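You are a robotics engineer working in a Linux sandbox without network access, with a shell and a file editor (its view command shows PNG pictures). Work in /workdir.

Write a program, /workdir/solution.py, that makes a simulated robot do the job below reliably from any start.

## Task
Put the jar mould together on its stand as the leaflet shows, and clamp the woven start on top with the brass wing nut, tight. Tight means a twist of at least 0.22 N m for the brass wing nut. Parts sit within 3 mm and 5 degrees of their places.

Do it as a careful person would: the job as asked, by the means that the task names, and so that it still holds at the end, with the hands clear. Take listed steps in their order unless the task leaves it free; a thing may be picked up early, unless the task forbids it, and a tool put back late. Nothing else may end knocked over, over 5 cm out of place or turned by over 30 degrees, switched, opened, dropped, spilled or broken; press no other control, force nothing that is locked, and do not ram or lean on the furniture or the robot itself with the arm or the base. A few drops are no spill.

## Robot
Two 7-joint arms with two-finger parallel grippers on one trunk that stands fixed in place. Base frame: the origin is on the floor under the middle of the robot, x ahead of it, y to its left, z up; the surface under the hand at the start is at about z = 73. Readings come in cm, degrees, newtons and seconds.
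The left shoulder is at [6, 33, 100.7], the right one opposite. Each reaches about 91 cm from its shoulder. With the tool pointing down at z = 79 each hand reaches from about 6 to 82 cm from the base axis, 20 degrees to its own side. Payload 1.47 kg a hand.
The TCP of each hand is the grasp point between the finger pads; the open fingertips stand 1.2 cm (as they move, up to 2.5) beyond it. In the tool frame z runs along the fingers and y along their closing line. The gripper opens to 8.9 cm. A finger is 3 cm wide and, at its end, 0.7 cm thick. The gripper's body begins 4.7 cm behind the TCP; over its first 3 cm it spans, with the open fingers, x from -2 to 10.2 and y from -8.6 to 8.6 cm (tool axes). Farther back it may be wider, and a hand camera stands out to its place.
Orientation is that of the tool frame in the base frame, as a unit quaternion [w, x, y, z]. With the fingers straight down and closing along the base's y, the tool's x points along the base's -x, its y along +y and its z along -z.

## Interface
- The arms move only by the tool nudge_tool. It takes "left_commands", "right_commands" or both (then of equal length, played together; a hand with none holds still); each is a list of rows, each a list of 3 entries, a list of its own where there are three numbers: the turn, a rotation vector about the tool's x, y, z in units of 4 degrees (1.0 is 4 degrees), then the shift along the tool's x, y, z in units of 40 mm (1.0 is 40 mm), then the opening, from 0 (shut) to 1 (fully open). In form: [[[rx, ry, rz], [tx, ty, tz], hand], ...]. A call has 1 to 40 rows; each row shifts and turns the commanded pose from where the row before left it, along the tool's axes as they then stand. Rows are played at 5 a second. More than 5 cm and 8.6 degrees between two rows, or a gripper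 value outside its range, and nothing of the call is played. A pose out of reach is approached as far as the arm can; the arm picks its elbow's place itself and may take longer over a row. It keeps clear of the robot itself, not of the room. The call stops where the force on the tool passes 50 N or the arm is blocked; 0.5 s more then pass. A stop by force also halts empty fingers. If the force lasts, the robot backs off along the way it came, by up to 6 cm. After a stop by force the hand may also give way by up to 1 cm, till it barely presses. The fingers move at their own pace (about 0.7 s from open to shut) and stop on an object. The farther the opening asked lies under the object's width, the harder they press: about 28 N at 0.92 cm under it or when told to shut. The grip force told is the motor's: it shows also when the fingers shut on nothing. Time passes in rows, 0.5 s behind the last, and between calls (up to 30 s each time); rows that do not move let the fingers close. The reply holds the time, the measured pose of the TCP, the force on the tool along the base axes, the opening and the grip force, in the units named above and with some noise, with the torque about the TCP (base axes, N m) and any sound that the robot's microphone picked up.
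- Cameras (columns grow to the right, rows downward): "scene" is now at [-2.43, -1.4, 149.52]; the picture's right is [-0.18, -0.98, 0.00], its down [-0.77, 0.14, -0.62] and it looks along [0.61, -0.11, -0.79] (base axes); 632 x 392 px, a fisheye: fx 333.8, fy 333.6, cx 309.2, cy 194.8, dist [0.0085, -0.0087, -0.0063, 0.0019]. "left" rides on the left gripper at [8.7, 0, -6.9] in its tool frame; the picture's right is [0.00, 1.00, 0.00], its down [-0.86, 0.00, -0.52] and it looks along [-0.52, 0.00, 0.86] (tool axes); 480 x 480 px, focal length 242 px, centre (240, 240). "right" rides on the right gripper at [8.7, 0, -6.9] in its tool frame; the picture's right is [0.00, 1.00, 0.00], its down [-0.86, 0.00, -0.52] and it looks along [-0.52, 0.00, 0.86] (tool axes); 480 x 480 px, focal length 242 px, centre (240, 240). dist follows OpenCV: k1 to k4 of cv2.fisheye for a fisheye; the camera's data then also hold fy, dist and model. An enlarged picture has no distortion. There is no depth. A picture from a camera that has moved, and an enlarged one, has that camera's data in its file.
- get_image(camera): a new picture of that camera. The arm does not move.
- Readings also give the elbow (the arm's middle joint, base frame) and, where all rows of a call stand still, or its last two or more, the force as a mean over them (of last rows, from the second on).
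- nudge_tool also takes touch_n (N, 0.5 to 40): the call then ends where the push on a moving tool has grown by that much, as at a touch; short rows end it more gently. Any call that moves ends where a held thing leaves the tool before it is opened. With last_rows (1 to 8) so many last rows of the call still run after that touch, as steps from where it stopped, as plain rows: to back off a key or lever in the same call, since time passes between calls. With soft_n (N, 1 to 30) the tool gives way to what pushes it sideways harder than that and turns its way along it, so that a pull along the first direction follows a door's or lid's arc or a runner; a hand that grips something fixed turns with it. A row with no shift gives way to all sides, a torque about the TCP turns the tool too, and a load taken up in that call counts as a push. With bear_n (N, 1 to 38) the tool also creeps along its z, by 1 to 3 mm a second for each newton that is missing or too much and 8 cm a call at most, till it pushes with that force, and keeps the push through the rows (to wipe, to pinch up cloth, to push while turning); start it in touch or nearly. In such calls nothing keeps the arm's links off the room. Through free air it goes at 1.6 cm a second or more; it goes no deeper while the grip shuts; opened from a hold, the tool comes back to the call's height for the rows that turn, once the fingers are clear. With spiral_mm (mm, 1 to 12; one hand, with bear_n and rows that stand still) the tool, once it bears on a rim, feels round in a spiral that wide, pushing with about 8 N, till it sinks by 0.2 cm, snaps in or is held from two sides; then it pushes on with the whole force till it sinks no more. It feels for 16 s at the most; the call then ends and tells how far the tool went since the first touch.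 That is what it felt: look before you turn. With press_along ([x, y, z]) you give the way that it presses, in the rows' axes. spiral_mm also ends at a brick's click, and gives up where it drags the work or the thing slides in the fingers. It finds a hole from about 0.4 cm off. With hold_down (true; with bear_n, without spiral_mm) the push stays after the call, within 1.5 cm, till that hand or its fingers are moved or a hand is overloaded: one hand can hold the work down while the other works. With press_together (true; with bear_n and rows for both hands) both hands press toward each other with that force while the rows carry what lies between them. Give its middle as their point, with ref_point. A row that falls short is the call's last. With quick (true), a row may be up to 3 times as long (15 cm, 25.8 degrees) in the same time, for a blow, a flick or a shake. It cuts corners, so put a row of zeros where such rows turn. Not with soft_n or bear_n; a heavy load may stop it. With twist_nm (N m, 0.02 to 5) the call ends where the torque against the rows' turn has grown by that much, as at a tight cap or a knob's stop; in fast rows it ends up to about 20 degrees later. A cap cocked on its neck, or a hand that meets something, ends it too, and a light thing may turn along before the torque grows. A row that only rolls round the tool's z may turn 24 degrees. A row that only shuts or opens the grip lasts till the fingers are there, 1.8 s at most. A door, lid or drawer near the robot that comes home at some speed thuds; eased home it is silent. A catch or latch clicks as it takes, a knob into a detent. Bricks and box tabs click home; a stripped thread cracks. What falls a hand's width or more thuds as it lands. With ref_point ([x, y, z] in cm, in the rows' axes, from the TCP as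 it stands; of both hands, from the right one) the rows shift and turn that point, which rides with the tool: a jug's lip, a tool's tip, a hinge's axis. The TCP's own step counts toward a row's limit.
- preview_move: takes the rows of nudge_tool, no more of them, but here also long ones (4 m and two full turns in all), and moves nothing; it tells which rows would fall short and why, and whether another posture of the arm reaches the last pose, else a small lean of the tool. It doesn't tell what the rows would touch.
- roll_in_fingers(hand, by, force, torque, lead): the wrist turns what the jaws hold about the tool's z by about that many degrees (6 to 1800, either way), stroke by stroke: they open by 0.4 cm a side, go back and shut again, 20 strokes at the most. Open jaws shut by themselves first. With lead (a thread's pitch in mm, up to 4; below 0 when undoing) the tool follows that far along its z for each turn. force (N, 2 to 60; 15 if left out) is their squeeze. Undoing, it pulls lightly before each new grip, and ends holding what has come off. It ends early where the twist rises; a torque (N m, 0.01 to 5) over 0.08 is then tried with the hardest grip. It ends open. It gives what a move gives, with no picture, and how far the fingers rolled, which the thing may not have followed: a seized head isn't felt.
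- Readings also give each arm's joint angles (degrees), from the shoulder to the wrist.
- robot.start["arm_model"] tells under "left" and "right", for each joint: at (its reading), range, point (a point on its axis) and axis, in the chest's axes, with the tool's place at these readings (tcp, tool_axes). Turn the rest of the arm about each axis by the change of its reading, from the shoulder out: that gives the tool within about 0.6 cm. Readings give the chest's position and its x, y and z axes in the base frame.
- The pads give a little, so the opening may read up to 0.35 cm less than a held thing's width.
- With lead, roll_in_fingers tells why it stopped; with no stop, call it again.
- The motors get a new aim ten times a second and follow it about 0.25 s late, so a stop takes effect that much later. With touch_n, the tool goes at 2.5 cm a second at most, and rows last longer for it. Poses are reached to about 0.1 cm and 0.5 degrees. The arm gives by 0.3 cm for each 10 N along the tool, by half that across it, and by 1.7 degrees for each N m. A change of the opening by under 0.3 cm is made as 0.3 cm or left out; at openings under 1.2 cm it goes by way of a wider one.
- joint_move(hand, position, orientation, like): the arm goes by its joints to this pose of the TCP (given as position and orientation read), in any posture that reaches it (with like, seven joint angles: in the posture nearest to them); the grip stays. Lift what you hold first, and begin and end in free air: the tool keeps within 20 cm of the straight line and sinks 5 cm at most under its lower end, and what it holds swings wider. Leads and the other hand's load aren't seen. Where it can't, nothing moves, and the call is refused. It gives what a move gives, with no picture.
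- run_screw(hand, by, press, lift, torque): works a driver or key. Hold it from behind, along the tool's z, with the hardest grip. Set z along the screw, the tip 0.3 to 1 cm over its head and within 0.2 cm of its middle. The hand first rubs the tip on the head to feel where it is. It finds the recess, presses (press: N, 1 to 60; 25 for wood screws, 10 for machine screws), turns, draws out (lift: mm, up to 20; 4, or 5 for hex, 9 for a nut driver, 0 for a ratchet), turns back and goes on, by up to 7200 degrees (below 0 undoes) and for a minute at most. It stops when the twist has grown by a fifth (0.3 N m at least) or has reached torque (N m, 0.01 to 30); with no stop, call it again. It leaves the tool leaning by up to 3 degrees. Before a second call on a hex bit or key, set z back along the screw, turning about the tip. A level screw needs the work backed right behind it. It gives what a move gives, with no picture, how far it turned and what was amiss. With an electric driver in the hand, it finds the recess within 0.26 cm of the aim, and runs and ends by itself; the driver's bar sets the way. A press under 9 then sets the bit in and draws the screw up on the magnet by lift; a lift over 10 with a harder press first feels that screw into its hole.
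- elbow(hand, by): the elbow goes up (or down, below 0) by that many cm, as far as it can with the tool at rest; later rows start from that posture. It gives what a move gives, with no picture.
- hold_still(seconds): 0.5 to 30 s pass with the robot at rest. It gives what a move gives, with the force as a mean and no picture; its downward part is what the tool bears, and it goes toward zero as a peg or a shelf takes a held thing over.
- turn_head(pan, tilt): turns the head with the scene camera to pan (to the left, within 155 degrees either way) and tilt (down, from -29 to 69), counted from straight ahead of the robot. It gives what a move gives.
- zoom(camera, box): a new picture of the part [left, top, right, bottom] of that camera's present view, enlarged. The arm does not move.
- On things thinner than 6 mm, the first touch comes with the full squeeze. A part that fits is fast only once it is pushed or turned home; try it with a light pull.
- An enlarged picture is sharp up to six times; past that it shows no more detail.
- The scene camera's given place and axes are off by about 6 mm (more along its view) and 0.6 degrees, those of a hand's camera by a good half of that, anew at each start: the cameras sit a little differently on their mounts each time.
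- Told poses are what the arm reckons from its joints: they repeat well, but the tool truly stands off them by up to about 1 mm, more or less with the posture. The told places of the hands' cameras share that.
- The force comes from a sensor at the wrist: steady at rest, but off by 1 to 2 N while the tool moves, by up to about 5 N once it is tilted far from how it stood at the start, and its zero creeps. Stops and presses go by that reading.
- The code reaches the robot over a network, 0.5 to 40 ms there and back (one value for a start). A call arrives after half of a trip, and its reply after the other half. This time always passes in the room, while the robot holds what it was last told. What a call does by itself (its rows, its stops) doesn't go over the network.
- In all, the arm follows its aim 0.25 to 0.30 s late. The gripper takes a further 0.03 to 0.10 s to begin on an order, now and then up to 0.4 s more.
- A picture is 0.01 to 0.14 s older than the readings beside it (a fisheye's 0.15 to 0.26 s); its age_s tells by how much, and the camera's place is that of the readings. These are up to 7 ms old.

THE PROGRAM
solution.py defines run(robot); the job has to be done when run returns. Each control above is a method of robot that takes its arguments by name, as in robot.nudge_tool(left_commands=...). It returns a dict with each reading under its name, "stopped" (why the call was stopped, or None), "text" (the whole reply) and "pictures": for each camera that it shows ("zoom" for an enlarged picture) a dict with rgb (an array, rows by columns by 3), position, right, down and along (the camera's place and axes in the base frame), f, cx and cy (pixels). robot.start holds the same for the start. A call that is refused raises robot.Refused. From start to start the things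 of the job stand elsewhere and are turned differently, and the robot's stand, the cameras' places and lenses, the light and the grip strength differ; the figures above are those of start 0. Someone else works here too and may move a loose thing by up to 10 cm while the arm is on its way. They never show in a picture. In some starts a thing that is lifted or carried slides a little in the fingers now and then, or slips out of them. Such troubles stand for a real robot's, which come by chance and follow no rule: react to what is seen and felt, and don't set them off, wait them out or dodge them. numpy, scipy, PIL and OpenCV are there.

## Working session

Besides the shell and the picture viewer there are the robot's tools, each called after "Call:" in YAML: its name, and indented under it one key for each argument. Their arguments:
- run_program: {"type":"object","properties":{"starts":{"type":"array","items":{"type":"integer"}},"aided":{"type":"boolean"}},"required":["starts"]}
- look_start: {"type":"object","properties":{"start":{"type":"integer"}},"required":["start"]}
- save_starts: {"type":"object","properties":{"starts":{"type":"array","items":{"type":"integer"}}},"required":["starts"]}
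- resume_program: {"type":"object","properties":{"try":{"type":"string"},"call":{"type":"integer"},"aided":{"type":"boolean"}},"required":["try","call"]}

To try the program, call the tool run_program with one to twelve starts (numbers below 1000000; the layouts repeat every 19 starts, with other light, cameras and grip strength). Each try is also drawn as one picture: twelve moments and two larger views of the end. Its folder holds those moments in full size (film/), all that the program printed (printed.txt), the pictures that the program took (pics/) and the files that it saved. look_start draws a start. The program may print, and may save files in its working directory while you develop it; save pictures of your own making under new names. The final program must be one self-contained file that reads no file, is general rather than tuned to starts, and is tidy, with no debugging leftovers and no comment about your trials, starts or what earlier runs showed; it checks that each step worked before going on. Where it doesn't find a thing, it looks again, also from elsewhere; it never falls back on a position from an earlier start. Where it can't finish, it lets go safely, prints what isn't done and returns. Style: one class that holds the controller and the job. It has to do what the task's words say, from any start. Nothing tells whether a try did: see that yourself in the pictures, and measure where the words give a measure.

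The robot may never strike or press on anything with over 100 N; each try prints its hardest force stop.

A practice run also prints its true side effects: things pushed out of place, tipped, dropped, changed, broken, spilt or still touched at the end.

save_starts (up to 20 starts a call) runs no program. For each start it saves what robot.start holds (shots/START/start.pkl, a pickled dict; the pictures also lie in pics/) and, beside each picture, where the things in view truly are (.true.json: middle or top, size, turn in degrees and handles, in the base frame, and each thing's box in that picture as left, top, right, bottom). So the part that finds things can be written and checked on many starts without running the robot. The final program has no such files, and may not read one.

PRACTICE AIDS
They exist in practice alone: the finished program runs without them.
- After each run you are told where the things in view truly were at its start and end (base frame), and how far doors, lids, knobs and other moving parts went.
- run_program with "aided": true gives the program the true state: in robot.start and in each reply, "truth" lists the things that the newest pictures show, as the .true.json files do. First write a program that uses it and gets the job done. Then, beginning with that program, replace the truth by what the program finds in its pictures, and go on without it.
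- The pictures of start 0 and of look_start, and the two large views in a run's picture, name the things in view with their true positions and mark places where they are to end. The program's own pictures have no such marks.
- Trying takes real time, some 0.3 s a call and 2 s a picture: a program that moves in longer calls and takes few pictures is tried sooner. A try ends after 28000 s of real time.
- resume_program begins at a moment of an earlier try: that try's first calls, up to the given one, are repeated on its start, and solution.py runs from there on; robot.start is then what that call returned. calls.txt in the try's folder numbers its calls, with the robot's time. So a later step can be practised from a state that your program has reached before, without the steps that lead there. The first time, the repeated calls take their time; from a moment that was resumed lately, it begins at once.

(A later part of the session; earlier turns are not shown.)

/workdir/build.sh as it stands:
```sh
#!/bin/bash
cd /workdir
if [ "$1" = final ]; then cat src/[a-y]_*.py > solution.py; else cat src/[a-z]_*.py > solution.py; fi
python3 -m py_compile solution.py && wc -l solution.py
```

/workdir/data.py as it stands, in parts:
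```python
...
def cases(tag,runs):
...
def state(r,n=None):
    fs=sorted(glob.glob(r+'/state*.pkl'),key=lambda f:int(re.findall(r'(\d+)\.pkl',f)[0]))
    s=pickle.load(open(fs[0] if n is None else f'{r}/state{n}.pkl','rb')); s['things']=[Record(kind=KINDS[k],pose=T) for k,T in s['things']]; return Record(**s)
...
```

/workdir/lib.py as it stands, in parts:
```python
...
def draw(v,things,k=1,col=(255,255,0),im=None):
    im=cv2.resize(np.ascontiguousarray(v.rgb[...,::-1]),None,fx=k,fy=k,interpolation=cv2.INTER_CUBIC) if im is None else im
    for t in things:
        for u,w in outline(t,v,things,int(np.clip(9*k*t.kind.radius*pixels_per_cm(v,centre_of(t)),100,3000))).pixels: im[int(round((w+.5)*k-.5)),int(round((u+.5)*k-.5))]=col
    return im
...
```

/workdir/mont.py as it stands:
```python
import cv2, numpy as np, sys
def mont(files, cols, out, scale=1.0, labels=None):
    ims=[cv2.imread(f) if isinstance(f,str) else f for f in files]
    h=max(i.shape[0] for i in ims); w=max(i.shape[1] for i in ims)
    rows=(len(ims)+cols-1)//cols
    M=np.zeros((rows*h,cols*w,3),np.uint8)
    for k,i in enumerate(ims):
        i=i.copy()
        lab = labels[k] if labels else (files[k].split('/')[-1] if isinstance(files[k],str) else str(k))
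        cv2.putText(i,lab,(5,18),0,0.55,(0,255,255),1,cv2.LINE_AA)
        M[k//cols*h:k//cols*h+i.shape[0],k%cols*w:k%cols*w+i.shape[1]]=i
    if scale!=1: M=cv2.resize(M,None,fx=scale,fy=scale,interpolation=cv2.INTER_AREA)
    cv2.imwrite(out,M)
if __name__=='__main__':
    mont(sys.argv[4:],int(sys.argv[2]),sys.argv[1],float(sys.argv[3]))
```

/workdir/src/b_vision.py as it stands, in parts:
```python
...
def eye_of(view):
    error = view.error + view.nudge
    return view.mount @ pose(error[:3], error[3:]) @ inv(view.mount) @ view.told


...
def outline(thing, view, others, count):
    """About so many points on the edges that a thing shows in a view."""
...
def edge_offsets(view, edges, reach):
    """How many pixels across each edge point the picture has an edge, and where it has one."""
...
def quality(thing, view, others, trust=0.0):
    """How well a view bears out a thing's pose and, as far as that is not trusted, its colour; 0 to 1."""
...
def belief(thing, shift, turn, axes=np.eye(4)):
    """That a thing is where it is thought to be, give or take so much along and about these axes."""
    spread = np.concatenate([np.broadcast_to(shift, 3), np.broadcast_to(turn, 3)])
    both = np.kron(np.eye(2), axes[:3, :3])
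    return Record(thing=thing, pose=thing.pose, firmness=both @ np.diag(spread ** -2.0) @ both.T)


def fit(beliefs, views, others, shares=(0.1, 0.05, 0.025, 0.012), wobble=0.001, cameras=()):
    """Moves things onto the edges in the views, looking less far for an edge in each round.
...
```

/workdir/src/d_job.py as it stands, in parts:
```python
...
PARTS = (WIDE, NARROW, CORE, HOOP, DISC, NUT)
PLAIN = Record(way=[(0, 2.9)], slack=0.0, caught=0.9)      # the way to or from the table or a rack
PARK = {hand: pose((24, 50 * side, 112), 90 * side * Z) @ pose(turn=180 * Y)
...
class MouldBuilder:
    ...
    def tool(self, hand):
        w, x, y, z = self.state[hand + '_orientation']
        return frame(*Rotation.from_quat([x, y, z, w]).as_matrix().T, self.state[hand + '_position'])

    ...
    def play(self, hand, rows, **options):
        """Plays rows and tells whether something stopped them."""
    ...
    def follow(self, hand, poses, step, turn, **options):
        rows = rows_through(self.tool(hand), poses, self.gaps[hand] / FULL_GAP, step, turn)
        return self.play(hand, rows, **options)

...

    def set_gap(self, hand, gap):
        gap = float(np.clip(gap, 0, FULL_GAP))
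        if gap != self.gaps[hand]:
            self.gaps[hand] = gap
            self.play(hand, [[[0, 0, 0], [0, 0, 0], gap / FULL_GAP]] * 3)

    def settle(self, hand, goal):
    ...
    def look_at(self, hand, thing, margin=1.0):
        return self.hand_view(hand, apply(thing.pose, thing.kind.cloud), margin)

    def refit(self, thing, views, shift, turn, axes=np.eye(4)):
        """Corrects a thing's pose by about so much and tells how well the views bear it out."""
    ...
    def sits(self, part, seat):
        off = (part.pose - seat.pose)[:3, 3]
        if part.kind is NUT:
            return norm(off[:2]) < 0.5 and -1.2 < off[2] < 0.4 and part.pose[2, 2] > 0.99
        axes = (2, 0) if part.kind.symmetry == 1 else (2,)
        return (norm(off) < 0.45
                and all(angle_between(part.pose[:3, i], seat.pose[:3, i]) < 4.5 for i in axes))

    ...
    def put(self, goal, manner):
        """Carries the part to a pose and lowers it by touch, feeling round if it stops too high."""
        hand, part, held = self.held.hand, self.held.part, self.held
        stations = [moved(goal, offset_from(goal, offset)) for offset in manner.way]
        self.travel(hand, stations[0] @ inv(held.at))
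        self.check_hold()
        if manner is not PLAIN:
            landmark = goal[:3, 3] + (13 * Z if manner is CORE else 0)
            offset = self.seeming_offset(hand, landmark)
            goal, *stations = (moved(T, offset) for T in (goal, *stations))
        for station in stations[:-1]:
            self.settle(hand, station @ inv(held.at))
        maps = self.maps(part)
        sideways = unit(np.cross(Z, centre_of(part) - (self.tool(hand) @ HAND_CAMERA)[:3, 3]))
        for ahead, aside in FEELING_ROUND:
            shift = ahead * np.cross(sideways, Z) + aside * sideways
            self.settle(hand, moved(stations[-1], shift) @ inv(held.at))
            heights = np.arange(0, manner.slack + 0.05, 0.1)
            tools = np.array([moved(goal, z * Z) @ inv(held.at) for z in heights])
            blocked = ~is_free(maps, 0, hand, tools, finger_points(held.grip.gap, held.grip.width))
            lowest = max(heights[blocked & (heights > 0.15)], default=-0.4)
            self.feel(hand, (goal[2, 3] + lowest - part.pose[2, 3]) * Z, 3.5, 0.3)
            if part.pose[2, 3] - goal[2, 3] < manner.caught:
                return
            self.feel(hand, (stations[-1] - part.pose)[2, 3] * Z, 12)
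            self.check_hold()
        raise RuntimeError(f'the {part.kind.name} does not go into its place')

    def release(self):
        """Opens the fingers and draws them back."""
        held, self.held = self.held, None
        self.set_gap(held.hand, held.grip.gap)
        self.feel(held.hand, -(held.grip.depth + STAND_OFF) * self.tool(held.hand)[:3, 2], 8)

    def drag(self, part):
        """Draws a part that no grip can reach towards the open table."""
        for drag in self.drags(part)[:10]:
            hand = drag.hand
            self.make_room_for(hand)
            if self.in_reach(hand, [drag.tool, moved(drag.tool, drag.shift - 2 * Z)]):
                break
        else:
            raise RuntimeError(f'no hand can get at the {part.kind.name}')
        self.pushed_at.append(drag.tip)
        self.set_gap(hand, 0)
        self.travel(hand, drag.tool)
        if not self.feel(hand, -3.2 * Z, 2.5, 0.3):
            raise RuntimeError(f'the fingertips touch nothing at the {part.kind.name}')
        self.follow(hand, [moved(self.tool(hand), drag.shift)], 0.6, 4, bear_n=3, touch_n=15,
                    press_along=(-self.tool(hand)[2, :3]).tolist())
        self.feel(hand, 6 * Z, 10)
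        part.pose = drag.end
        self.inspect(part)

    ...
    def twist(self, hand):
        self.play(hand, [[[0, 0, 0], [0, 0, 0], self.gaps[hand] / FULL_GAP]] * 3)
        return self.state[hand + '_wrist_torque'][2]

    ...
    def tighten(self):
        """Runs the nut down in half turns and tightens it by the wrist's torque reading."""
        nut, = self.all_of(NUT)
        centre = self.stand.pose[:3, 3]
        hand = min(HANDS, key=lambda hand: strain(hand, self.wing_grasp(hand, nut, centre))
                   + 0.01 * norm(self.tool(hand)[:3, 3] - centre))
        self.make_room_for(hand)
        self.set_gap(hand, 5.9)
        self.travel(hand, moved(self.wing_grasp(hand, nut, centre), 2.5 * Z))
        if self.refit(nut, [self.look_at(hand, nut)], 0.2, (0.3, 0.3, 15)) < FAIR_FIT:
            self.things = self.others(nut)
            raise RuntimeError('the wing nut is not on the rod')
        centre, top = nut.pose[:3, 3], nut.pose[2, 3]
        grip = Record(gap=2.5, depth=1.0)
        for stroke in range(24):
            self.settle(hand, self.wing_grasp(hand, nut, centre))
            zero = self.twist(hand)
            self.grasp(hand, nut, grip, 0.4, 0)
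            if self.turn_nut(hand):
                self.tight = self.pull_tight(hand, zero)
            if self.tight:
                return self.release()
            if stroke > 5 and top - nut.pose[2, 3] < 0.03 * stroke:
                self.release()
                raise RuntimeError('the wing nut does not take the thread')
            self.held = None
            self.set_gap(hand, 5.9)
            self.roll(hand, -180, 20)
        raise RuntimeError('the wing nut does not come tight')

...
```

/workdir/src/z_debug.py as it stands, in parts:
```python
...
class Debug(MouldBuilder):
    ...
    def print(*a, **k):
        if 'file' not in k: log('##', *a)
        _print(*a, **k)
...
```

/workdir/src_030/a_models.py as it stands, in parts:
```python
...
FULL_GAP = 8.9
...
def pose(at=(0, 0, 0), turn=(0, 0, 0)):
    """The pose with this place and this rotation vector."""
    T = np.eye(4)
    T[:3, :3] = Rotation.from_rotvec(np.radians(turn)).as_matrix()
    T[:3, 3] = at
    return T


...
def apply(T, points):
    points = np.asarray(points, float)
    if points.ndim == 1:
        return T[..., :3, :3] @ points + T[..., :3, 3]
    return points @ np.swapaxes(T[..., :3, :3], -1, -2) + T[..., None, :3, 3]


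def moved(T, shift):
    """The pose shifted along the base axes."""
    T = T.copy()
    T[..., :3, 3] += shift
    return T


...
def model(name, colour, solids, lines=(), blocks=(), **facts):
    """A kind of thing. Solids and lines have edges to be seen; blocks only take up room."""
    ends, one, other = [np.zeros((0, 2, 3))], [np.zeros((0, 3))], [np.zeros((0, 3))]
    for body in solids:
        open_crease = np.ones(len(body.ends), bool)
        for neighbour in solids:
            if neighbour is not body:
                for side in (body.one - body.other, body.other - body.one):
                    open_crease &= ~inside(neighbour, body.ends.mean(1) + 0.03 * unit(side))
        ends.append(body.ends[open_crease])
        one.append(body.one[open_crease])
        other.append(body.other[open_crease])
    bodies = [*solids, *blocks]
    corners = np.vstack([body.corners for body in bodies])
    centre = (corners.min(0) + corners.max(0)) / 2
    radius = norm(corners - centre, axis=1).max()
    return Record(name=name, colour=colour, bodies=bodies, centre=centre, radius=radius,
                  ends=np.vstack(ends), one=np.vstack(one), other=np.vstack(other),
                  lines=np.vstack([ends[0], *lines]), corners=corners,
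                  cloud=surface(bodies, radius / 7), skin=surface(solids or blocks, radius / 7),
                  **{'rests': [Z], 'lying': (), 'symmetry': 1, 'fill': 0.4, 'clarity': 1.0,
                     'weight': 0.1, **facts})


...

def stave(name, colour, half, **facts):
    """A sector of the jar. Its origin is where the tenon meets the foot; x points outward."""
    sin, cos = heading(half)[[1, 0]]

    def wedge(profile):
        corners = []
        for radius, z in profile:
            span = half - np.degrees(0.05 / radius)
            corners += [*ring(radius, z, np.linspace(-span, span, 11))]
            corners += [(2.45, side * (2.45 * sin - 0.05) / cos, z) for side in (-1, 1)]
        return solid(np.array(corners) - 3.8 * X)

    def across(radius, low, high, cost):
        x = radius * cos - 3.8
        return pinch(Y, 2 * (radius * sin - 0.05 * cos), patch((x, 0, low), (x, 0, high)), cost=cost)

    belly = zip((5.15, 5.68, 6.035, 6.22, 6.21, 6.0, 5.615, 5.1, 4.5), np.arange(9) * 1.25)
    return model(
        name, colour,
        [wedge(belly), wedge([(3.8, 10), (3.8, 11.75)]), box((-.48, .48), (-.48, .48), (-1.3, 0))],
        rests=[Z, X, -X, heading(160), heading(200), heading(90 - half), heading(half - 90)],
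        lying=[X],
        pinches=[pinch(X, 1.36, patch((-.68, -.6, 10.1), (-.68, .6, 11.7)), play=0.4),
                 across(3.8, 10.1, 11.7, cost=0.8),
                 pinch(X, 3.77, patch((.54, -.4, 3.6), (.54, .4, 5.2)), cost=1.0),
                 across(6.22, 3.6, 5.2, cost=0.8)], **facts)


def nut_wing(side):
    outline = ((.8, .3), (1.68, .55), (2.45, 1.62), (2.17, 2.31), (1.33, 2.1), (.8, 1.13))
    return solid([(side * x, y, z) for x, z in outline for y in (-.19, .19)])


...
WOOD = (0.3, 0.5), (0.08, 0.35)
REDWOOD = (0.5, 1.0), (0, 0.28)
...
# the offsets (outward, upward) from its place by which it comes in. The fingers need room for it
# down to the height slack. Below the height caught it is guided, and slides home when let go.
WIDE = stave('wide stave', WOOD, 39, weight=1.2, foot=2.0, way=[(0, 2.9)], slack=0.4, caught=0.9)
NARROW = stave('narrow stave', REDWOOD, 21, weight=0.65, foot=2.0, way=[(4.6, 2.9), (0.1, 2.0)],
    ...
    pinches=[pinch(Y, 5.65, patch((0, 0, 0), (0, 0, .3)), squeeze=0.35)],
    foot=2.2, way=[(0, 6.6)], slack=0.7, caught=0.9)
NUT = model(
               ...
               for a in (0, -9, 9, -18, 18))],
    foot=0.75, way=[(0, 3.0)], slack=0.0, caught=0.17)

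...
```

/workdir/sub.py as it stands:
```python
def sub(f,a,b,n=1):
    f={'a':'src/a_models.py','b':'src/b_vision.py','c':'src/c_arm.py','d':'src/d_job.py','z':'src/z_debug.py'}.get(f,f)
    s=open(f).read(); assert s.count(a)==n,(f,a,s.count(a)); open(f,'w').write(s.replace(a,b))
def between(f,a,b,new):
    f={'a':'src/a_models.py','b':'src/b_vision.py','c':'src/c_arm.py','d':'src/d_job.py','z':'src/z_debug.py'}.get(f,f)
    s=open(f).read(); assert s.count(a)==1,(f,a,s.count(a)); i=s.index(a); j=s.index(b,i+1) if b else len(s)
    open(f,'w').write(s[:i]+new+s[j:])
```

```bash
cd /workdir && cat > e21.py <<'EOF'
from sub import *
sub('a', """# down to the height slack. Below the height caught it is guided, and slides home when let go.
""", """# down to the height slack. Below the height caught it is guided, and slides home when let go. If it
# stops above the height spiral, it is rubbed round until it sinks onto the rod.
""")
sub('a', """                     'weight': 0.1, **facts})""", """                     'weight': 0.1, 'spiral': np.inf, **facts})""")
sub('a', "foot=2.2, way=[(0, 6.6)], slack=0.7, caught=0.9)", "foot=2.2, way=[(0, 6.6)], slack=0.7, caught=1.1, spiral=1.05)")
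sub('a', "foot=0.75, way=[(0, 3.0)], slack=0.0, caught=0.17)", "foot=0.75, way=[(0, 3.0)], slack=0.0, caught=0.22, spiral=-0.3)")
sub('d', "PLAIN = Record(way=[(0, 2.9)], slack=0.0, caught=0.9)      # the way to or from the table or a rack",
 "PLAIN = Record(way=[(0, 2.9)], slack=0.0, caught=0.9, spiral=np.inf)    # to the table or a rack")
sub('d', """            if part.pose[2, 3] - goal[2, 3] < manner.caught:
                return
""", """            touch = part.pose[2, 3]
            if manner.spiral < touch - goal[2, 3] < manner.caught + 0.8:
                self.rest(hand, spiral_mm=5, **self.bearing_down(hand, 4))
            if part.pose[2, 3] < max(goal[2, 3] + manner.caught, touch - 0.25):
                return
""")
sub('d', """    def set_gap(self, hand, gap):
        gap = float(np.clip(gap, 0, FULL_GAP))
        if gap != self.gaps[hand]:
            self.gaps[hand] = gap
            self.play(hand, [[[0, 0, 0], [0, 0, 0], gap / FULL_GAP]] * 3)
""", """    def rest(self, hand, **options):
        self.play(hand, [[[0, 0, 0], [0, 0, 0], self.gaps[hand] / FULL_GAP]] * 3, **options)

    def bearing_down(self, hand, force):
        return {'bear_n': force, 'press_along': (-self.tool(hand)[2, :3]).tolist()}

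    def set_gap(self, hand, gap):
        gap = float(np.clip(gap, 0, FULL_GAP))
        if gap != self.gaps[hand]:
            self.gaps[hand] = gap
            self.rest(hand)
""")
sub('d', """        self.follow(hand, [moved(self.tool(hand), drag.shift)], 0.6, 4, bear_n=3, touch_n=15,
                    press_along=(-self.tool(hand)[2, :3]).tolist())
""", """        self.follow(hand, [moved(self.tool(hand), drag.shift)], 0.6, 4, touch_n=15,
                    **self.bearing_down(hand, 3))
""")
sub('d', """        self.play(hand, [[[0, 0, 0], [0, 0, 0], self.gaps[hand] / FULL_GAP]] * 3)
        return self.state[hand + '_wrist_torque'][2]""", """        self.rest(hand)
        return self.state[hand + '_wrist_torque'][2]""")
sub('d', """            if self.tight:
                return self.release()
""", """            if self.tight:
                self.release()
                self.refit(nut, [self.look_at(hand, nut)], 0.3, (0.3, 0.3, 5))
                return
""")
sub('d', "-1.2 < off[2] < 0.4", "-1.5 < off[2] < 0.4")
EOF
python3 e21.py && ./build.sh && cat lib.py && grep -h "refit" runs/032_*/log.txt | awk '{for(i=1;i<=NF;i++) if($i=="q") print $(i+1)}' | sort -n | awk '{a[NR]=$1} END{print NR, a[1],a[2],a[3],a[5],a[10],a[20],a[40],a[int(NR/2)]}'; grep "refit.* q 0\.[0-6]" runs/032_*/log.txt | cut -c1-200
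```

```text
1998 solution.py
import json,pickle,glob,time,sys,os
exec(''.join(open(f).read() for f in sorted(glob.glob('/workdir/src/[a-y]_*.py'))))
from mont import mont
def picture(f):
    f=f[:-4] if f.endswith('.png') else f
    d=json.load(open(f+'.json')); d['rgb']=cv2.imread(f+'.png')[...,::-1]; return d
def load(f,mount=None,error=None,camera='scene'):
    p=picture(f); v=make_view(p,camera,camera_pose(p) if mount is None else mount,np.zeros(6) if error is None else error,[]); v.rgb=p['rgb']; return v
def draw(v,things,k=1,col=(255,255,0),im=None):
    im=cv2.resize(np.ascontiguousarray(v.rgb[...,::-1]),None,fx=k,fy=k,interpolation=cv2.INTER_CUBIC) if im is None else im
    for t in things:
        for u,w in outline(t,v,things,int(np.clip(9*k*t.kind.radius*pixels_per_cm(v,centre_of(t)),100,3000))).pixels: im[int(round((w+.5)*k-.5)),int(round((u+.5)*k-.5))]=col
    return im
LAY={0:(54,-12),1:(69,-7),11:(69,-7),2:(59,-17),3:(49,-12),4:(54,-17),8:(54,-17),9:(54,-17),5:(49,-2),6:(59,-12),7:(64,-22),10:(54,-22),17:(54,-22),12:(49,-17),13:(64,-17),14:(59,-7),15:(49,-7),16:(64,-12),18:(54,-12)}
def world(n):
    S=np.array([*LAY[n%19],0.]); tr=json.load(open(f'/workdir/shots/{n%19}/pics/000_scene.true.json'))['things']
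    g=lambda k:[t for t in tr if k in t['name']][0]
    W=[Record(kind=STAND,pose=pose(S+76.45*Z))]
    for k,s in ((WIDE,1),(NARROW,-1)):
        W+=[Record(kind=k,pose=pose(S+(5,s*y,75),180*Z)) for y in (17,26.5,36)]+[Record(kind=RACK,pose=pose(S+(5.4,s*26.5,75)))]
    W+=[Record(kind=BOARD,pose=pose(S+(-11,-24,73))),Record(kind=PEG,pose=pose(S+(-11,-20,75.2))),Record(kind=DISC,pose=pose(S+(-11,-20,75.2)))]
    W+=[Record(kind=k,pose=pose([*g(nm)['centre'][:2],73])) for k,nm in ((CORE,'core'),(HOOP,'neck hoop'))]
    t=g('wing nut'); T=pose(turn=t['yaw']*Z)@pose(turn=t['tilt']*X)
    W+=[Record(kind=NUT,pose=moved(T,np.array(t['centre'])-apply(T,NUT.centre)) if t['tilt'] else pose([*t['centre'][:2],73.75],t['yaw']*Z))]
    return W
549 0.00 0.00 0.40 0.49 0.63 0.71 0.77 0.95
runs/032_start1/log.txt:   refit [67 161s] d003 q 0.62 d [-0.04  0.01 -0.2 ] [-0.2  0.5  0.5] at [74.   10.24 77.26] TRUE [73.5, 10.1, 82.7] yaw -180.0 tilt 0
runs/032_start1/log.txt:   refit [68 161s] d005 q 0.68 d [-0.04 -0.11  0.01] [-1.6  0.3  0.5] at [74.03 18.74 82.  ] TRUE [73.5, 10.1, 82.7] yaw -180.0 tilt 0
runs/032_start1/log.txt:   refit [137 302s] d019 q 0.68 d [ 0.01 -0.04 -0.24] [0.2 0.1 0. ] at [74.12 19.58 77.17] TRUE [73.6, 19.7, 82.7] yaw 149.0 tilt 0
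runs/032_start1/log.txt:   refit [138 302s] d020 q 0.62 d [-0.86 -0.93 -0.47] [-3.1  0.2 -0.2] at [74.09 18.92 76.96] TRUE [73.6, 19.7, 82.7] yaw 149.0 tilt 0
runs/032_start1/log.txt:   refit [138 302s] d021 q 0.49 d [-0.12 -0.18 -0.11] [-3.5  0.8 -2.6] at [75.32 20.49 77.34] TRUE [73.6, 19.7, 82.7] yaw 149.0 tilt 0
runs/032_start1/log.txt:   refit [295 576s] d047 q 0.64 d [ 0.11  0.12 -0.01] [-0.   0.  -1.7] at [74.06 29.14 75.  ] TRUE [73.4, 29.0, 80.3] yaw -180.0 tilt 0
runs/032_start10/log.txt:   refit [112 235s] d009 q 0.68 d [ 0.03 -0.01 -0.04] [-0.  -0.  -0.2] at [59.1   4.61 74.96] TRUE [58.6, 4.6, 80.3] yaw -180.0 tilt 0
runs/032_start16/log.txt:   refit [236 398s] d037 q 0.40 d [ 0.44 -0.21  0.19] [-0.2  2.5  0.6] at [ 52.13 -21.56  79.09] TRUE [56.0, -23.8, 77.5] yaw -176.0 tilt 104
runs/032_start16/log.txt:   refit [237 398s] d038 q 0.00 d [0. 0. 0.] [0. 0. 0.] at [110.15 -56.48  81.87] TRUE [68.5, -48.0, 80.3] yaw -180.0 tilt 0
runs/032_start16/log.txt:   refit [237 398s] d039 q 0.00 d [0. 0. 0.] [0. 0. 0.] at [115.16 -59.45  80.23] TRUE [68.5, -48.0, 80.3] yaw -180.0 tilt 0
runs/032_start16/log.txt:   refit [620 1326s] d091 q 0.69 d [-0.13 -0.01  0.03] [0.1 0.2 0.3] at [ 63.95 -12.06  92.37] TRUE [63.9, -12.0, 93.6] yaw -45.0 tilt 1
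runs/032_start3/log.txt:   refit [255 485s] d042 q 0.61 d [-0.   -0.01 -0.07] [ 2.9  1.1 -0. ] at [ 49.06 -11.68  91.13] TRUE [49.1, -12.1, 96.2] yaw -106.0 tilt 3
runs/032_start3/log.txt:   refit [256 485s] d045 q 0.64 d [-0.11  0.14 -0.17] [3.3 1.3 1.9] at [ 49.04 -11.71  91.03] TRUE [49.1, -12.0, 96.2] yaw -106.0 tilt 3
runs/032_start7/log.txt:   refit [111 257s] d013 q 0.68 d [-0.05 -0.15  0.04] [ 0.2 -0.1 -0.9] at [68.89 13.72 77.52] TRUE [68.5, 13.9, 82.8] yaw 180.0 tilt 0
runs/032_start7/log.txt:   refit [112 257s] d015 q 0.63 d [ 0.22 -0.11  0.93] [-0.4  0.2  3.9] at [68.4  13.27 78.53] TRUE [68.5, 13.9, 82.8] yaw 180.0 tilt 0
runs/032_start7/log.txt:   refit [112 257s] d016 q 0.63 d [ 0.64 -0.13  0.74] [ 2.  -8.2  2. ] at [68.87 13.7  78.57] TRUE [68.5, 13.9, 82.8] yaw 180.0 tilt 0
runs/032_start8/log.txt:   refit [298 594s] d055 q 0.40 d [ 0.22 -0.31 -0.67] [-0.9 -0.3 -0.8] at [ 54.35 -17.42  89.  ] TRUE [54.4, -18.1, 90.3] yaw -93.0 tilt 46
```

```bash
cd /workdir && python3 mont.py v/a.jpg 3 1 runs/032_start1/d047_wide.jpg runs/032_start1/d003_wide.jpg runs/032_start10/d009_wide.jpg runs/032_start7/d013_wide.jpg runs/032_start3/d042_core.jpg runs/032_start16/d091_wing.jpg && ls -la v/a.jpg
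```

```text
-rw-r--r-- 1 agent agent 370354 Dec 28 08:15 v/a.jpg
```

View /workdir/v/a.jpg

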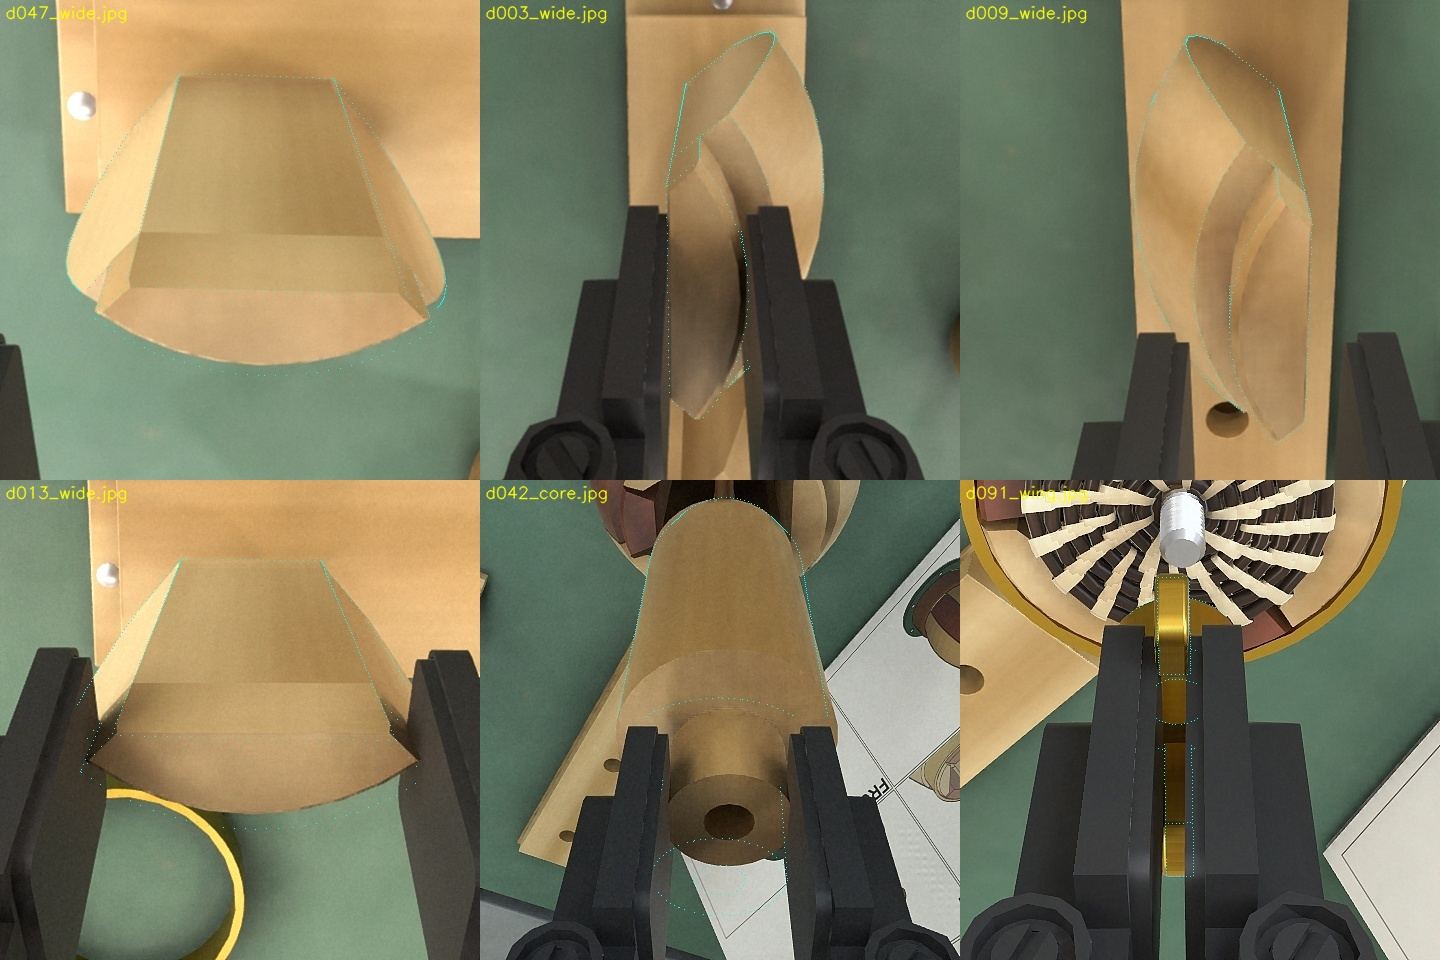

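```bash
cd /workdir && cat > t20.py <<'EOF'
from data import *
C=[c for c in cases('wide',['runs/032_start1','runs/032_start7']) if c.n in (295,111)]
ims=[]
for c in C:
    T=pose(c.got,c.yaw*Z); th=Record(kind=WIDE,pose=T)
    fit([belief(th,0.3,2)],[c.v],[],(0.05,0.025,0.012,0.012))
    print(c.run,c.n,th.pose.round(2),quality(th,c.v,[],0.7),eye_of(c.v)[:3,3].round(1))
    ims.append(draw(c.v,[th],k=900/c.v.size[0]))
cv2.imwrite('v/a.jpg',np.hstack(ims))
EOF
export OMP_NUM_THREADS=1; python3 t20.py
```

```text
runs/032_start1 111 [[-1.000e+00  2.000e-02  0.000e+00  7.394e+01]
 [-2.000e-02 -1.000e+00  1.000e-02  1.962e+01]
 [ 0.000e+00  1.000e-02  1.000e+00  7.713e+01]
 [ 0.000e+00  0.000e+00  0.000e+00  1.000e+00]] 0.7927461139896373 [82.1 19.8 98.1]
runs/032_start1 295 [[-1.000e+00 -1.000e-02 -0.000e+00  7.405e+01]
 [ 1.000e-02 -1.000e+00  0.000e+00  2.915e+01]
 [-0.000e+00 -0.000e+00  1.000e+00  7.495e+01]
 [ 0.000e+00  0.000e+00  0.000e+00  1.000e+00]] 0.6530343007915568 [81.4 29.6 98.5]
runs/032_start7 111 [[-1.000e+00 -2.000e-02 -0.000e+00  6.892e+01]
 [ 2.000e-02 -1.000e+00 -0.000e+00  1.370e+01]
 [-0.000e+00 -0.000e+00  1.000e+00  7.761e+01]
 [ 0.000e+00  0.000e+00  0.000e+00  1.000e+00]] 0.572538860103627 [74.7 13.7 99.6]
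```

View /workdir/v/a.jpg

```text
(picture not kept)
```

```bash
cd /workdir && grep -h "held gap" runs/032_*/log.txt | awk '{print $3}' | sort -n | uniq -c | tr '\n' ';' ; cat > t21.py <<'EOF'
from data import *
src=open('src/a_models.py').read()
fn=src[src.index('def stave('):src.index('def nut_wing')]
runs=sorted(glob.glob('runs/032_*'))
def kind(prof,half,col):
    ns=dict(globals()); exec(fn.replace('[(3.8, 10), (3.8, 11.75)]',repr(prof)),ns); return ns['stave']('s',col,half)
for tag,half,col in (('wide',39,WOOD),('narr',21,REDWOOD)):
    C=[c for c in cases(tag,runs) if c.tilt<1 and c.got[2]<75.3 and c.q>.55][::2][:14]
    print(tag,len(C))
    for prof in ([(3.8,10),(3.8,11.75)],[(3.8,10),(3.7,11.75)],[(3.8,10),(3.65,11.75)],[(3.8,10),(3.6,11.75)],[(3.8,10),(3.55,11.75)],[(3.65,10),(3.65,11.75)],[(3.9,10),(3.65,11.75)],[(3.8,10),(3.8,11.4),(3.65,11.75)],[(3.8,10),(3.65,11.7)],[(3.8,10),(3.65,11.8)]):
        K=kind(prof,half,col); Q=[];E=[];P=[]
        for c in C:
            th=Record(kind=K,pose=pose((*c.got[:2],75.0),c.yaw*Z)); fit([belief(th,(.3,.3,.03),(.5,.5,3))],[c.v],[],(0.05,0.025,0.012,0.012))
            Q.append(quality(th,c.v,[],1)); e=outline(th,c.v,[],400); o,f=edge_offsets(c.v,e,8); loc=apply(inv(th.pose),e.points); m=loc[:,2]>10.05
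            E.append(np.mean(np.where(f,np.minimum(abs(o),3),3)[m])); 
        print(prof,'q %.3f min %.2f neck res %.2f'%(np.mean(Q),min(Q),np.mean(E)))
EOF
export OMP_NUM_THREADS=1; python3 t21.py
```

```text
      1 0.38;      1 0.39;      5 0.4;      4 0.41;     42 1.36;     16 1.37;      1 2.2;      3 2.24;      2 2.31;      1 2.32;      1 2.35;      1 2.36;      1 2.39;      1 2.53;      1 2.63;      3 2.64;      1 4.71;      5 4.72;      2 4.73;      2 4.91;      1 4.93;      1 5.59;      3 5.6;      1 5.68;      1 5.69;      1 5.76;      1 5.77;      4 5.8;      1 7.8;      2 8.2;      1 8.23;      2 8.25;      1 8.27;      3 8.28;      1 8.29;wide 14
[(3.8, 10), (3.8, 11.75)] q 0.795 min 0.64 neck res 1.49
[(3.8, 10), (3.7, 11.75)] q 0.812 min 0.70 neck res 1.74
[(3.8, 10), (3.65, 11.75)] q 0.784 min 0.64 neck res 1.63
[(3.8, 10), (3.6, 11.75)] q 0.780 min 0.64 neck res 1.74
[(3.8, 10), (3.55, 11.75)] q 0.740 min 0.63 neck res 2.02
[(3.65, 10), (3.65, 11.75)] q 0.765 min 0.62 neck res 1.72
[(3.9, 10), (3.65, 11.75)] q 0.794 min 0.63 neck res 1.57
[(3.8, 10), (3.8, 11.4), (3.65, 11.75)] q 0.824 min 0.70 neck res 1.35
[(3.8, 10), (3.65, 11.7)] q 0.784 min 0.62 neck res 1.63
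[(3.8, 10), (3.65, 11.8)] q 0.794 min 0.66 neck res 1.65
narr 14
[(3.8, 10), (3.8, 11.75)] q 0.963 min 0.91 neck res 1.08
[(3.8, 10), (3.7, 11.75)] q 0.925 min 0.90 neck res 1.72
[(3.8, 10), (3.65, 11.75)] q 0.917 min 0.85 neck res 1.44
[(3.8, 10), (3.6, 11.75)] q 0.927 min 0.87 neck res 1.65
[(3.8, 10), (3.55, 11.75)] q 0.887 min 0.84 neck res 1.89
[(3.65, 10), (3.65, 11.75)] q 0.895 min 0.85 neck res 1.51
[(3.9, 10), (3.65, 11.75)] q 0.917 min 0.87 neck res 1.44
[(3.8, 10), (3.8, 11.4), (3.65, 11.75)] q 0.951 min 0.90 neck res 1.19
[(3.8, 10), (3.65, 11.7)] q 0.913 min 0.85 neck res 1.45
[(3.8, 10), (3.65, 11.8)] q 0.920 min 0.87 neck res 1.56
```

```bash
cd /workdir && cat > t21.py <<'EOF'
from data import *
src=open('src/a_models.py').read()
fn=src[src.index('def stave('):src.index('def nut_wing')]
fn=fn.replace("(2.45, side * (2.45 * sin - 0.05) / cos, z)","(IN(z), side * (IN(z) * sin - 0.05) / cos, z)")
runs=sorted(glob.glob('runs/032_*'))
def kind(p,half,col):
    ns=dict(globals()); ns['IN']=lambda z:np.interp(z,[0,10,11.75],p[:3]); exec(fn.replace('(3.8, 11.75)','(%g, %g)'%p[3:]),ns); return ns['stave']('s',col,half)
for tag,half,col in (('wide',39,WOOD),('narr',21,REDWOOD)):
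    C=[c for c in cases(tag,runs) if c.tilt<1 and c.got[2]<75.3 and c.q>.55][::2][:14]
    print(tag,len(C))
    for prof in ((2.45,2.45,2.45,3.8,11.75),(2.45,2.45,2.52,3.8,11.75),(2.45,2.45,2.6,3.8,11.75),(2.45,2.45,2.67,3.8,11.75),(2.45,2.45,2.75,3.8,11.75),(2.45,2.55,2.55,3.8,11.75),(2.4,2.4,2.6,3.8,11.75),(2.45,2.45,2.6,3.8,11.7),(2.45,2.45,2.6,3.75,11.75)):
        K=kind(prof,half,col); Q=[];E=[];P=[]
        for c in C:
            th=Record(kind=K,pose=pose((*c.got[:2],75.0),c.yaw*Z)); fit([belief(th,(.3,.3,.03),(.5,.5,3))],[c.v],[],(0.05,0.025,0.012,0.012))
            Q.append(quality(th,c.v,[],1)); e=outline(th,c.v,[],400); o,f=edge_offsets(c.v,e,8); loc=apply(inv(th.pose),e.points); m=loc[:,2]>10.05
            E.append(np.mean(np.where(f,np.minimum(abs(o),3),3)[m])); 
        print(prof,'q %.3f min %.2f neck res %.2f'%(np.mean(Q),min(Q),np.mean(E)))
EOF
export OMP_NUM_THREADS=1; python3 t21.py
```

```text
wide 14
(2.45, 2.45, 2.45, 3.8, 11.75) q 0.795 min 0.64 neck res 1.49
(2.45, 2.45, 2.52, 3.8, 11.75) q 0.791 min 0.64 neck res 1.58
(2.45, 2.45, 2.6, 3.8, 11.75) q 0.774 min 0.65 neck res 1.87
(2.45, 2.45, 2.67, 3.8, 11.75) q 0.763 min 0.62 neck res 2.01
(2.45, 2.45, 2.75, 3.8, 11.75) q 0.754 min 0.63 neck res 2.04
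(2.45, 2.55, 2.55, 3.8, 11.75) q 0.781 min 0.67 neck res 1.82
(2.4, 2.4, 2.6, 3.8, 11.75) q 0.788 min 0.65 neck res 1.79
(2.45, 2.45, 2.6, 3.8, 11.7) q 0.776 min 0.65 neck res 1.77
(2.45, 2.45, 2.6, 3.75, 11.75) q 0.775 min 0.63 neck res 1.95
narr 14
(2.45, 2.45, 2.45, 3.8, 11.75) q 0.963 min 0.91 neck res 1.08
(2.45, 2.45, 2.52, 3.8, 11.75) q 0.973 min 0.94 neck res 1.40
(2.45, 2.45, 2.6, 3.8, 11.75) q 0.911 min 0.85 neck res 1.71
(2.45, 2.45, 2.67, 3.8, 11.75) q 0.902 min 0.84 neck res 1.77
(2.45, 2.45, 2.75, 3.8, 11.75) q 0.896 min 0.84 neck res 1.81
(2.45, 2.55, 2.55, 3.8, 11.75) q 0.896 min 0.83 neck res 1.68
(2.4, 2.4, 2.6, 3.8, 11.75) q 0.931 min 0.89 neck res 1.66
(2.45, 2.45, 2.6, 3.8, 11.7) q 0.911 min 0.87 neck res 1.70
(2.45, 2.45, 2.6, 3.75, 11.75) q 0.895 min 0.84 neck res 1.97
```

```bash
cd /workdir && grep -A12 '"wide mould stave"' shots/1/pics/000_scene.true.json | tr -d ' \n' | cut -c1-400; echo; cat > t21.py <<'EOF'
from data import *
from scipy.optimize import minimize
src=open('src/a_models.py').read()
fn=src[src.index('def stave('):src.index('def nut_wing')]
fn=fn.replace("(2.45, side * (2.45 * sin - 0.05) / cos, z)","(2.45, side * (2.45 * sin - 0.05) / cos, ZI if z>11 else z)")
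runs=sorted(glob.glob('runs/032_*'))
def kind(p,half,col):
    ns=dict(globals()); ns['ZI']=p[0]; exec(fn.replace('(3.8, 11.75)','(%g, %g)'%p[1:]),ns); return ns['stave']('s',col,half)
for tag,half,col in (('wide',39,WOOD),('narr',21,REDWOOD)):
    C=[c for c in cases(tag,runs) if c.tilt<1 and c.got[2]<75.3 and c.q>.55][::2][:14]
    print(tag,len(C))
    for prof in ((11.75,3.8,11.75),(11.85,3.8,11.75),(11.85,3.8,11.65),(11.75,3.8,11.65),(11.75,3.8,11.55),(11.65,3.8,11.65),(11.85,3.8,11.85),(11.9,3.8,11.55)):
        K=kind(prof,half,col); Q=[];E=[];P=[]
        for c in C:
            th=Record(kind=K,pose=pose((*c.got[:2],75.0),c.yaw*Z)); fit([belief(th,(.3,.3,.03),(.5,.5,3))],[c.v],[],(0.05,0.025,0.012,0.012))
            Q.append(quality(th,c.v,[],1)); e=outline(th,c.v,[],400); o,f=edge_offsets(c.v,e,8); loc=apply(inv(th.pose),e.points); m=loc[:,2]>10.05
            E.append(np.mean(np.where(f,np.minimum(abs(o),3),3)[m])); 
        print(prof,'q %.3f min %.2f neck res %.2f'%(np.mean(Q),min(Q),np.mean(E)),np.round(E,1))
    print([ (apply(inv(pose((*c.got[:2],75.0),c.yaw*Z)),eye_of(c.v)[:3,3])).round().tolist() for c in C])
EOF
export OMP_NUM_THREADS=1; python3 t21.py
```

```text
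{"time_s":0.0,"things":[{"name":"widemouldstave","centre":[73.4,29.0,80.3],"size":[3.8,7.8,13.1],"yaw":-180.0,"tilt":0,"foot_top_z":[73.7,86.8],"box":[211,150,229,182]},{"name":"narrowkeystave","centre":[73.5,-24.0,80.3],"size":[3.8,4.4,13.1],"yaw":-180.0,"tilt":0,"foot_top_z":[73.7,86.8],"box":[376,147,392,180]},{"name":"widemouldstave","centre":[73.4,19.5,80.3],"size":[3.8,7.8,13.1],"yaw":-180.0

wide 14
(11.75, 3.8, 11.75) q 0.795 min 0.64 neck res 1.49 [2.1 1.9 0.6 2.1 1.2 1.2 1.4 1.3 2.  1.3 1.4 1.9 1.2 1.3]
(11.85, 3.8, 11.75) q 0.798 min 0.68 neck res 1.56 [2.2 1.9 0.6 2.2 1.4 1.2 1.5 1.4 2.  1.5 1.5 1.9 1.2 1.5]
(11.85, 3.8, 11.65) q 0.821 min 0.70 neck res 1.53 [2.1 2.5 1.8 2.  1.  1.1 1.3 1.1 2.  1.1 1.4 1.9 1.  1.2]
(11.75, 3.8, 11.65) q 0.809 min 0.69 neck res 1.48 [2.1 1.9 1.8 2.1 1.  1.1 1.2 1.  2.1 1.  1.3 2.  1.  1.2]
(11.75, 3.8, 11.55) q 0.824 min 0.70 neck res 1.33 [2.  1.7 1.5 1.8 0.9 1.1 1.2 1.  1.8 1.  1.2 1.6 1.  1.1]
(11.65, 3.8, 11.65) q 0.802 min 0.63 neck res 1.41 [2.  1.9 1.7 2.4 1.  1.  1.2 0.9 1.7 1.  1.2 1.8 1.  1.1]
(11.85, 3.8, 11.85) q 0.769 min 0.66 neck res 1.76 [2.3 2.  2.  2.1 1.5 1.6 1.6 1.6 1.9 1.5 1.6 1.9 1.5 1.6]
(11.9, 3.8, 11.55) q 0.818 min 0.69 neck res 1.33 [2.1 1.5 2.  1.4 0.9 1.2 1.2 1.1 1.3 1.2 1.3 1.4 0.9 1.1]
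[[-1.0, 4.0, 25.0], [-8.0, 0.0, 24.0], [17.0, 0.0, 7.0], [-7.0, -0.0, 24.0], [-1.0, -9.0, 23.0], [-1.0, 9.0, 23.0], [-1.0, 4.0, 25.0], [-1.0, 8.0, 23.0], [-7.0, -0.0, 24.0], [-1.0, -8.0, 23.0], [-1.0, 4.0, 26.0], [-8.0, 0.0, 24.0], [-1.0, -9.0, 23.0], [-1.0, 9.0, 23.0]]
narr 14
(11.75, 3.8, 11.75) q 0.963 min 0.91 neck res 1.08 [1.3 1.  1.  1.5 1.1 1.  1.1 0.8 1.  1.  1.2 0.9 1.2 1. ]
(11.85, 3.8, 11.75) q 0.964 min 0.92 neck res 1.26 [1.5 1.2 1.2 1.7 1.3 1.2 1.3 1.  1.1 1.3 1.3 1.1 1.3 1.2]
(11.85, 3.8, 11.65) q 0.958 min 0.92 neck res 1.12 [1.3 1.  1.1 1.5 1.2 1.2 1.1 0.9 1.  1.2 1.1 0.9 1.2 1. ]
(11.75, 3.8, 11.65) q 0.962 min 0.91 neck res 1.02 [1.2 0.8 1.  1.4 1.1 1.  1.  0.9 1.  1.  1.1 0.8 1.1 1. ]
(11.75, 3.8, 11.55) q 0.948 min 0.90 neck res 1.05 [1.3 0.9 1.  1.5 1.1 1.  1.1 0.9 1.  1.1 1.  0.8 1.1 1. ]
(11.65, 3.8, 11.65) q 0.956 min 0.89 neck res 0.99 [1.2 0.9 1.  1.5 1.  0.9 1.1 0.8 1.  0.5 1.1 0.8 1.1 0.9]
(11.85, 3.8, 11.85) q 0.943 min 0.89 neck res 1.41 [1.7 1.3 1.3 1.9 1.5 1.4 1.5 1.2 1.2 1.5 1.4 1.2 1.4 1.3]
(11.9, 3.8, 11.55) q 0.945 min 0.89 neck res 1.19 [1.4 1.  1.1 1.6 1.2 1.2 1.1 1.  1.1 1.7 1.2 0.9 1.2 1. ]
[[-1.0, -6.0, 24.0], [-1.0, 6.0, 25.0], [-1.0, 10.0, 22.0], [-1.0, -7.0, 24.0], [-0.0, 7.0, 24.0], [-0.0, 7.0, 24.0], [-1.0, -6.0, 24.0], [-0.0, 9.0, 23.0], [-2.0, -9.0, 23.0], [2.0, -0.0, 27.0], [-1.0, -10.0, 22.0], [-1.0, 6.0, 25.0], [-1.0, -11.0, 21.0], [-1.0, 11.0, 21.0]]
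```

```bash
cd /workdir && cat > t21.py <<'EOF'
from data import *
src=open('src/a_models.py').read()
fn=src[src.index('def stave('):src.index('def nut_wing')]
runs=sorted(glob.glob('runs/032_*'))
def kind(prof,half,col):
    ns=dict(globals()); exec(fn.replace('[(3.8, 10), (3.8, 11.75)]',repr(prof)),ns); return ns['stave']('s',col,half)
for tag,half,col in (('wide',39,WOOD),('narr',21,REDWOOD)):
    C=[c for c in cases(tag,runs) if c.tilt<1 and c.got[2]<75.3 and c.q>.55][::2][:10]
    print(tag,len(C))
    for r,z,top in ((3.799,11.5,11.75),(3.65,11.6,11.75),(3.6,11.55,11.75),(3.6,11.4,11.75),(3.55,11.5,11.75),(3.5,11.45,11.75),(3.6,11.2,11.75),(3.6,11.5,11.8),(3.5,11.5,11.8),(3.65,11.0,11.75),(3.6,11.45,11.7)):
        prof=[(3.8,10),(3.8,z),(r,top)]
        K=kind(prof,half,col); Q=[];E=[];P=[]
        for c in C:
            th=Record(kind=K,pose=pose((*c.got[:2],75.0),c.yaw*Z)); fit([belief(th,(.3,.3,.03),(.5,.5,3))],[c.v],[],(0.05,0.025,0.012,0.012))
            Q.append(quality(th,c.v,[],1)); e=outline(th,c.v,[],400); o,f=edge_offsets(c.v,e,8); loc=apply(inv(th.pose),e.points); m=loc[:,2]>10.05
            E.append(np.mean(np.where(f,np.minimum(abs(o),3),3)[m])); 
        print((r,z,top),'q %.3f min %.2f neck res %.2f'%(np.mean(Q),min(Q),np.mean(E)),np.round(E,1))
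EOF
export OMP_NUM_THREADS=1; python3 t21.py
```

```text
wide 10
(3.799, 11.5, 11.75) q 0.782 min 0.64 neck res 1.50 [2.1 1.9 0.6 2.  1.3 1.2 1.4 1.3 2.  1.3]
(3.65, 11.6, 11.75) q 0.810 min 0.71 neck res 1.50 [2.2 1.8 1.4 1.9 1.1 1.3 1.5 1.1 1.7 1.1]
(3.6, 11.55, 11.75) q 0.810 min 0.70 neck res 1.58 [2.1 1.8 1.2 1.9 1.3 1.3 1.7 1.3 1.8 1.4]
(3.6, 11.4, 11.75) q 0.801 min 0.69 neck res 1.50 [2.  1.5 0.7 1.7 1.4 1.5 1.7 1.5 1.6 1.4]
(3.55, 11.5, 11.75) q 0.795 min 0.70 neck res 1.64 [2.1 1.6 1.2 1.9 1.5 1.6 1.7 1.5 1.6 1.6]
(3.5, 11.45, 11.75) q 0.790 min 0.71 neck res 1.70 [2.1 1.7 1.4 1.9 1.6 1.7 1.7 1.7 1.6 1.7]
(3.6, 11.2, 11.75) q 0.789 min 0.67 neck res 1.59 [2.1 1.6 0.7 1.7 1.6 1.6 2.  1.6 1.6 1.4]
(3.6, 11.5, 11.8) q 0.813 min 0.66 neck res 1.36 [2.2 1.2 0.4 1.4 1.3 1.4 1.6 1.4 1.3 1.4]
(3.5, 11.5, 11.8) q 0.789 min 0.68 neck res 1.66 [2.1 1.6 1.3 1.9 1.5 1.6 1.7 1.6 1.6 1.6]
(3.65, 11.0, 11.75) q 0.783 min 0.65 neck res 1.48 [2.3 1.3 0.7 1.7 1.3 1.7 2.  1.3 1.3 1.3]
(3.6, 11.45, 11.7) q 0.810 min 0.72 neck res 1.55 [2.  1.5 1.3 1.7 1.5 1.4 1.7 1.5 1.5 1.4]
narr 10
(3.799, 11.5, 11.75) q 0.970 min 0.94 neck res 1.07 [1.3 0.9 1.1 1.5 1.2 1.  1.1 0.8 1.  0.9]
(3.65, 11.6, 11.75) q 0.957 min 0.91 neck res 0.98 [1.1 0.9 0.8 1.4 0.9 0.8 1.  0.7 0.8 1.5]
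(3.6, 11.55, 11.75) q 0.958 min 0.91 neck res 1.35 [1.5 1.3 1.1 1.6 1.4 1.3 1.3 1.1 1.2 1.6]
(3.6, 11.4, 11.75) q 0.959 min 0.91 neck res 1.44 [1.5 1.4 1.3 1.7 1.4 1.4 1.5 1.2 1.5 1.7]
(3.55, 11.5, 11.75) q 0.941 min 0.89 neck res 1.44 [1.6 1.3 1.3 1.7 1.5 1.4 1.3 1.3 1.3 1.8]
(3.5, 11.45, 11.75) q 0.939 min 0.88 neck res 1.51 [1.6 1.4 1.4 1.7 1.5 1.4 1.4 1.3 1.4 1.9]
(3.6, 11.2, 11.75) q 0.953 min 0.90 neck res 1.53 [1.6 1.5 1.4 1.7 1.5 1.5 1.6 1.4 1.5 1.7]
(3.6, 11.5, 11.8) q 0.969 min 0.92 neck res 1.43 [1.5 1.4 1.2 1.6 1.6 1.4 1.4 1.2 1.3 1.9]
(3.5, 11.5, 11.8) q 0.944 min 0.90 neck res 1.50 [1.7 1.4 1.4 1.8 1.5 1.5 1.4 1.4 1.3 1.7]
(3.65, 11.0, 11.75) q 0.939 min 0.90 neck res 1.30 [1.3 1.3 1.  1.5 1.3 1.1 1.3 0.9 1.1 2.1]
(3.6, 11.45, 11.7) q 0.959 min 0.91 neck res 1.43 [1.5 1.3 1.3 1.8 1.3 1.4 1.4 1.2 1.4 1.8]
```

```bash
cd /workdir && sed -i 's/for r,z,top in .*/for r,z,top in ((3.65,11.55,11.8),(3.65,11.65,11.8),(3.68,11.55,11.8),(3.65,11.45,11.8),(3.7,11.6,11.8),(3.62,11.55,11.8)):/' t21.py && export OMP_NUM_THREADS=1 && python3 t21.py
```

```text
wide 10
(3.65, 11.55, 11.8) q 0.812 min 0.69 neck res 1.24 [2.2 1.3 0.5 1.4 1.  1.3 1.5 1.  1.1 1.1]
(3.65, 11.65, 11.8) q 0.810 min 0.71 neck res 1.55 [2.2 1.8 1.3 2.  1.1 1.3 1.6 1.2 1.8 1.2]
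(3.68, 11.55, 11.8) q 0.804 min 0.69 neck res 1.43 [2.2 1.7 0.5 1.8 1.1 1.2 1.5 1.2 1.7 1.2]
(3.65, 11.45, 11.8) q 0.813 min 0.71 neck res 1.34 [2.1 1.4 0.5 1.6 1.1 1.3 1.7 1.2 1.4 1.1]
(3.7, 11.6, 11.8) q 0.804 min 0.72 neck res 1.52 [2.  1.9 0.6 2.  1.3 1.4 1.5 1.3 1.7 1.4]
(3.62, 11.55, 11.8) q 0.810 min 0.68 neck res 1.29 [2.2 1.3 0.4 1.4 1.2 1.3 1.5 1.1 1.3 1.2]
narr 10
(3.65, 11.55, 11.8) q 0.963 min 0.93 neck res 1.13 [1.3 1.1 0.8 1.4 1.1 1.  1.  0.8 1.  1.9]
(3.65, 11.65, 11.8) q 0.960 min 0.92 neck res 1.14 [1.2 1.  1.  1.4 1.1 1.  1.1 0.8 0.9 2. ]
(3.68, 11.55, 11.8) q 0.957 min 0.92 neck res 1.39 [1.6 1.4 1.  1.7 1.4 1.4 1.3 1.1 1.2 1.9]
(3.65, 11.45, 11.8) q 0.962 min 0.92 neck res 1.24 [1.4 1.2 0.9 1.6 1.1 1.  1.2 0.9 1.2 1.9]
(3.7, 11.6, 11.8) q 0.960 min 0.92 neck res 1.46 [1.6 1.4 1.1 1.7 1.6 1.5 1.3 1.2 1.2 2. ]
(3.62, 11.55, 11.8) q 0.966 min 0.92 neck res 1.24 [1.3 1.2 1.  1.5 1.3 1.1 1.2 0.9 1.1 1.9]
```

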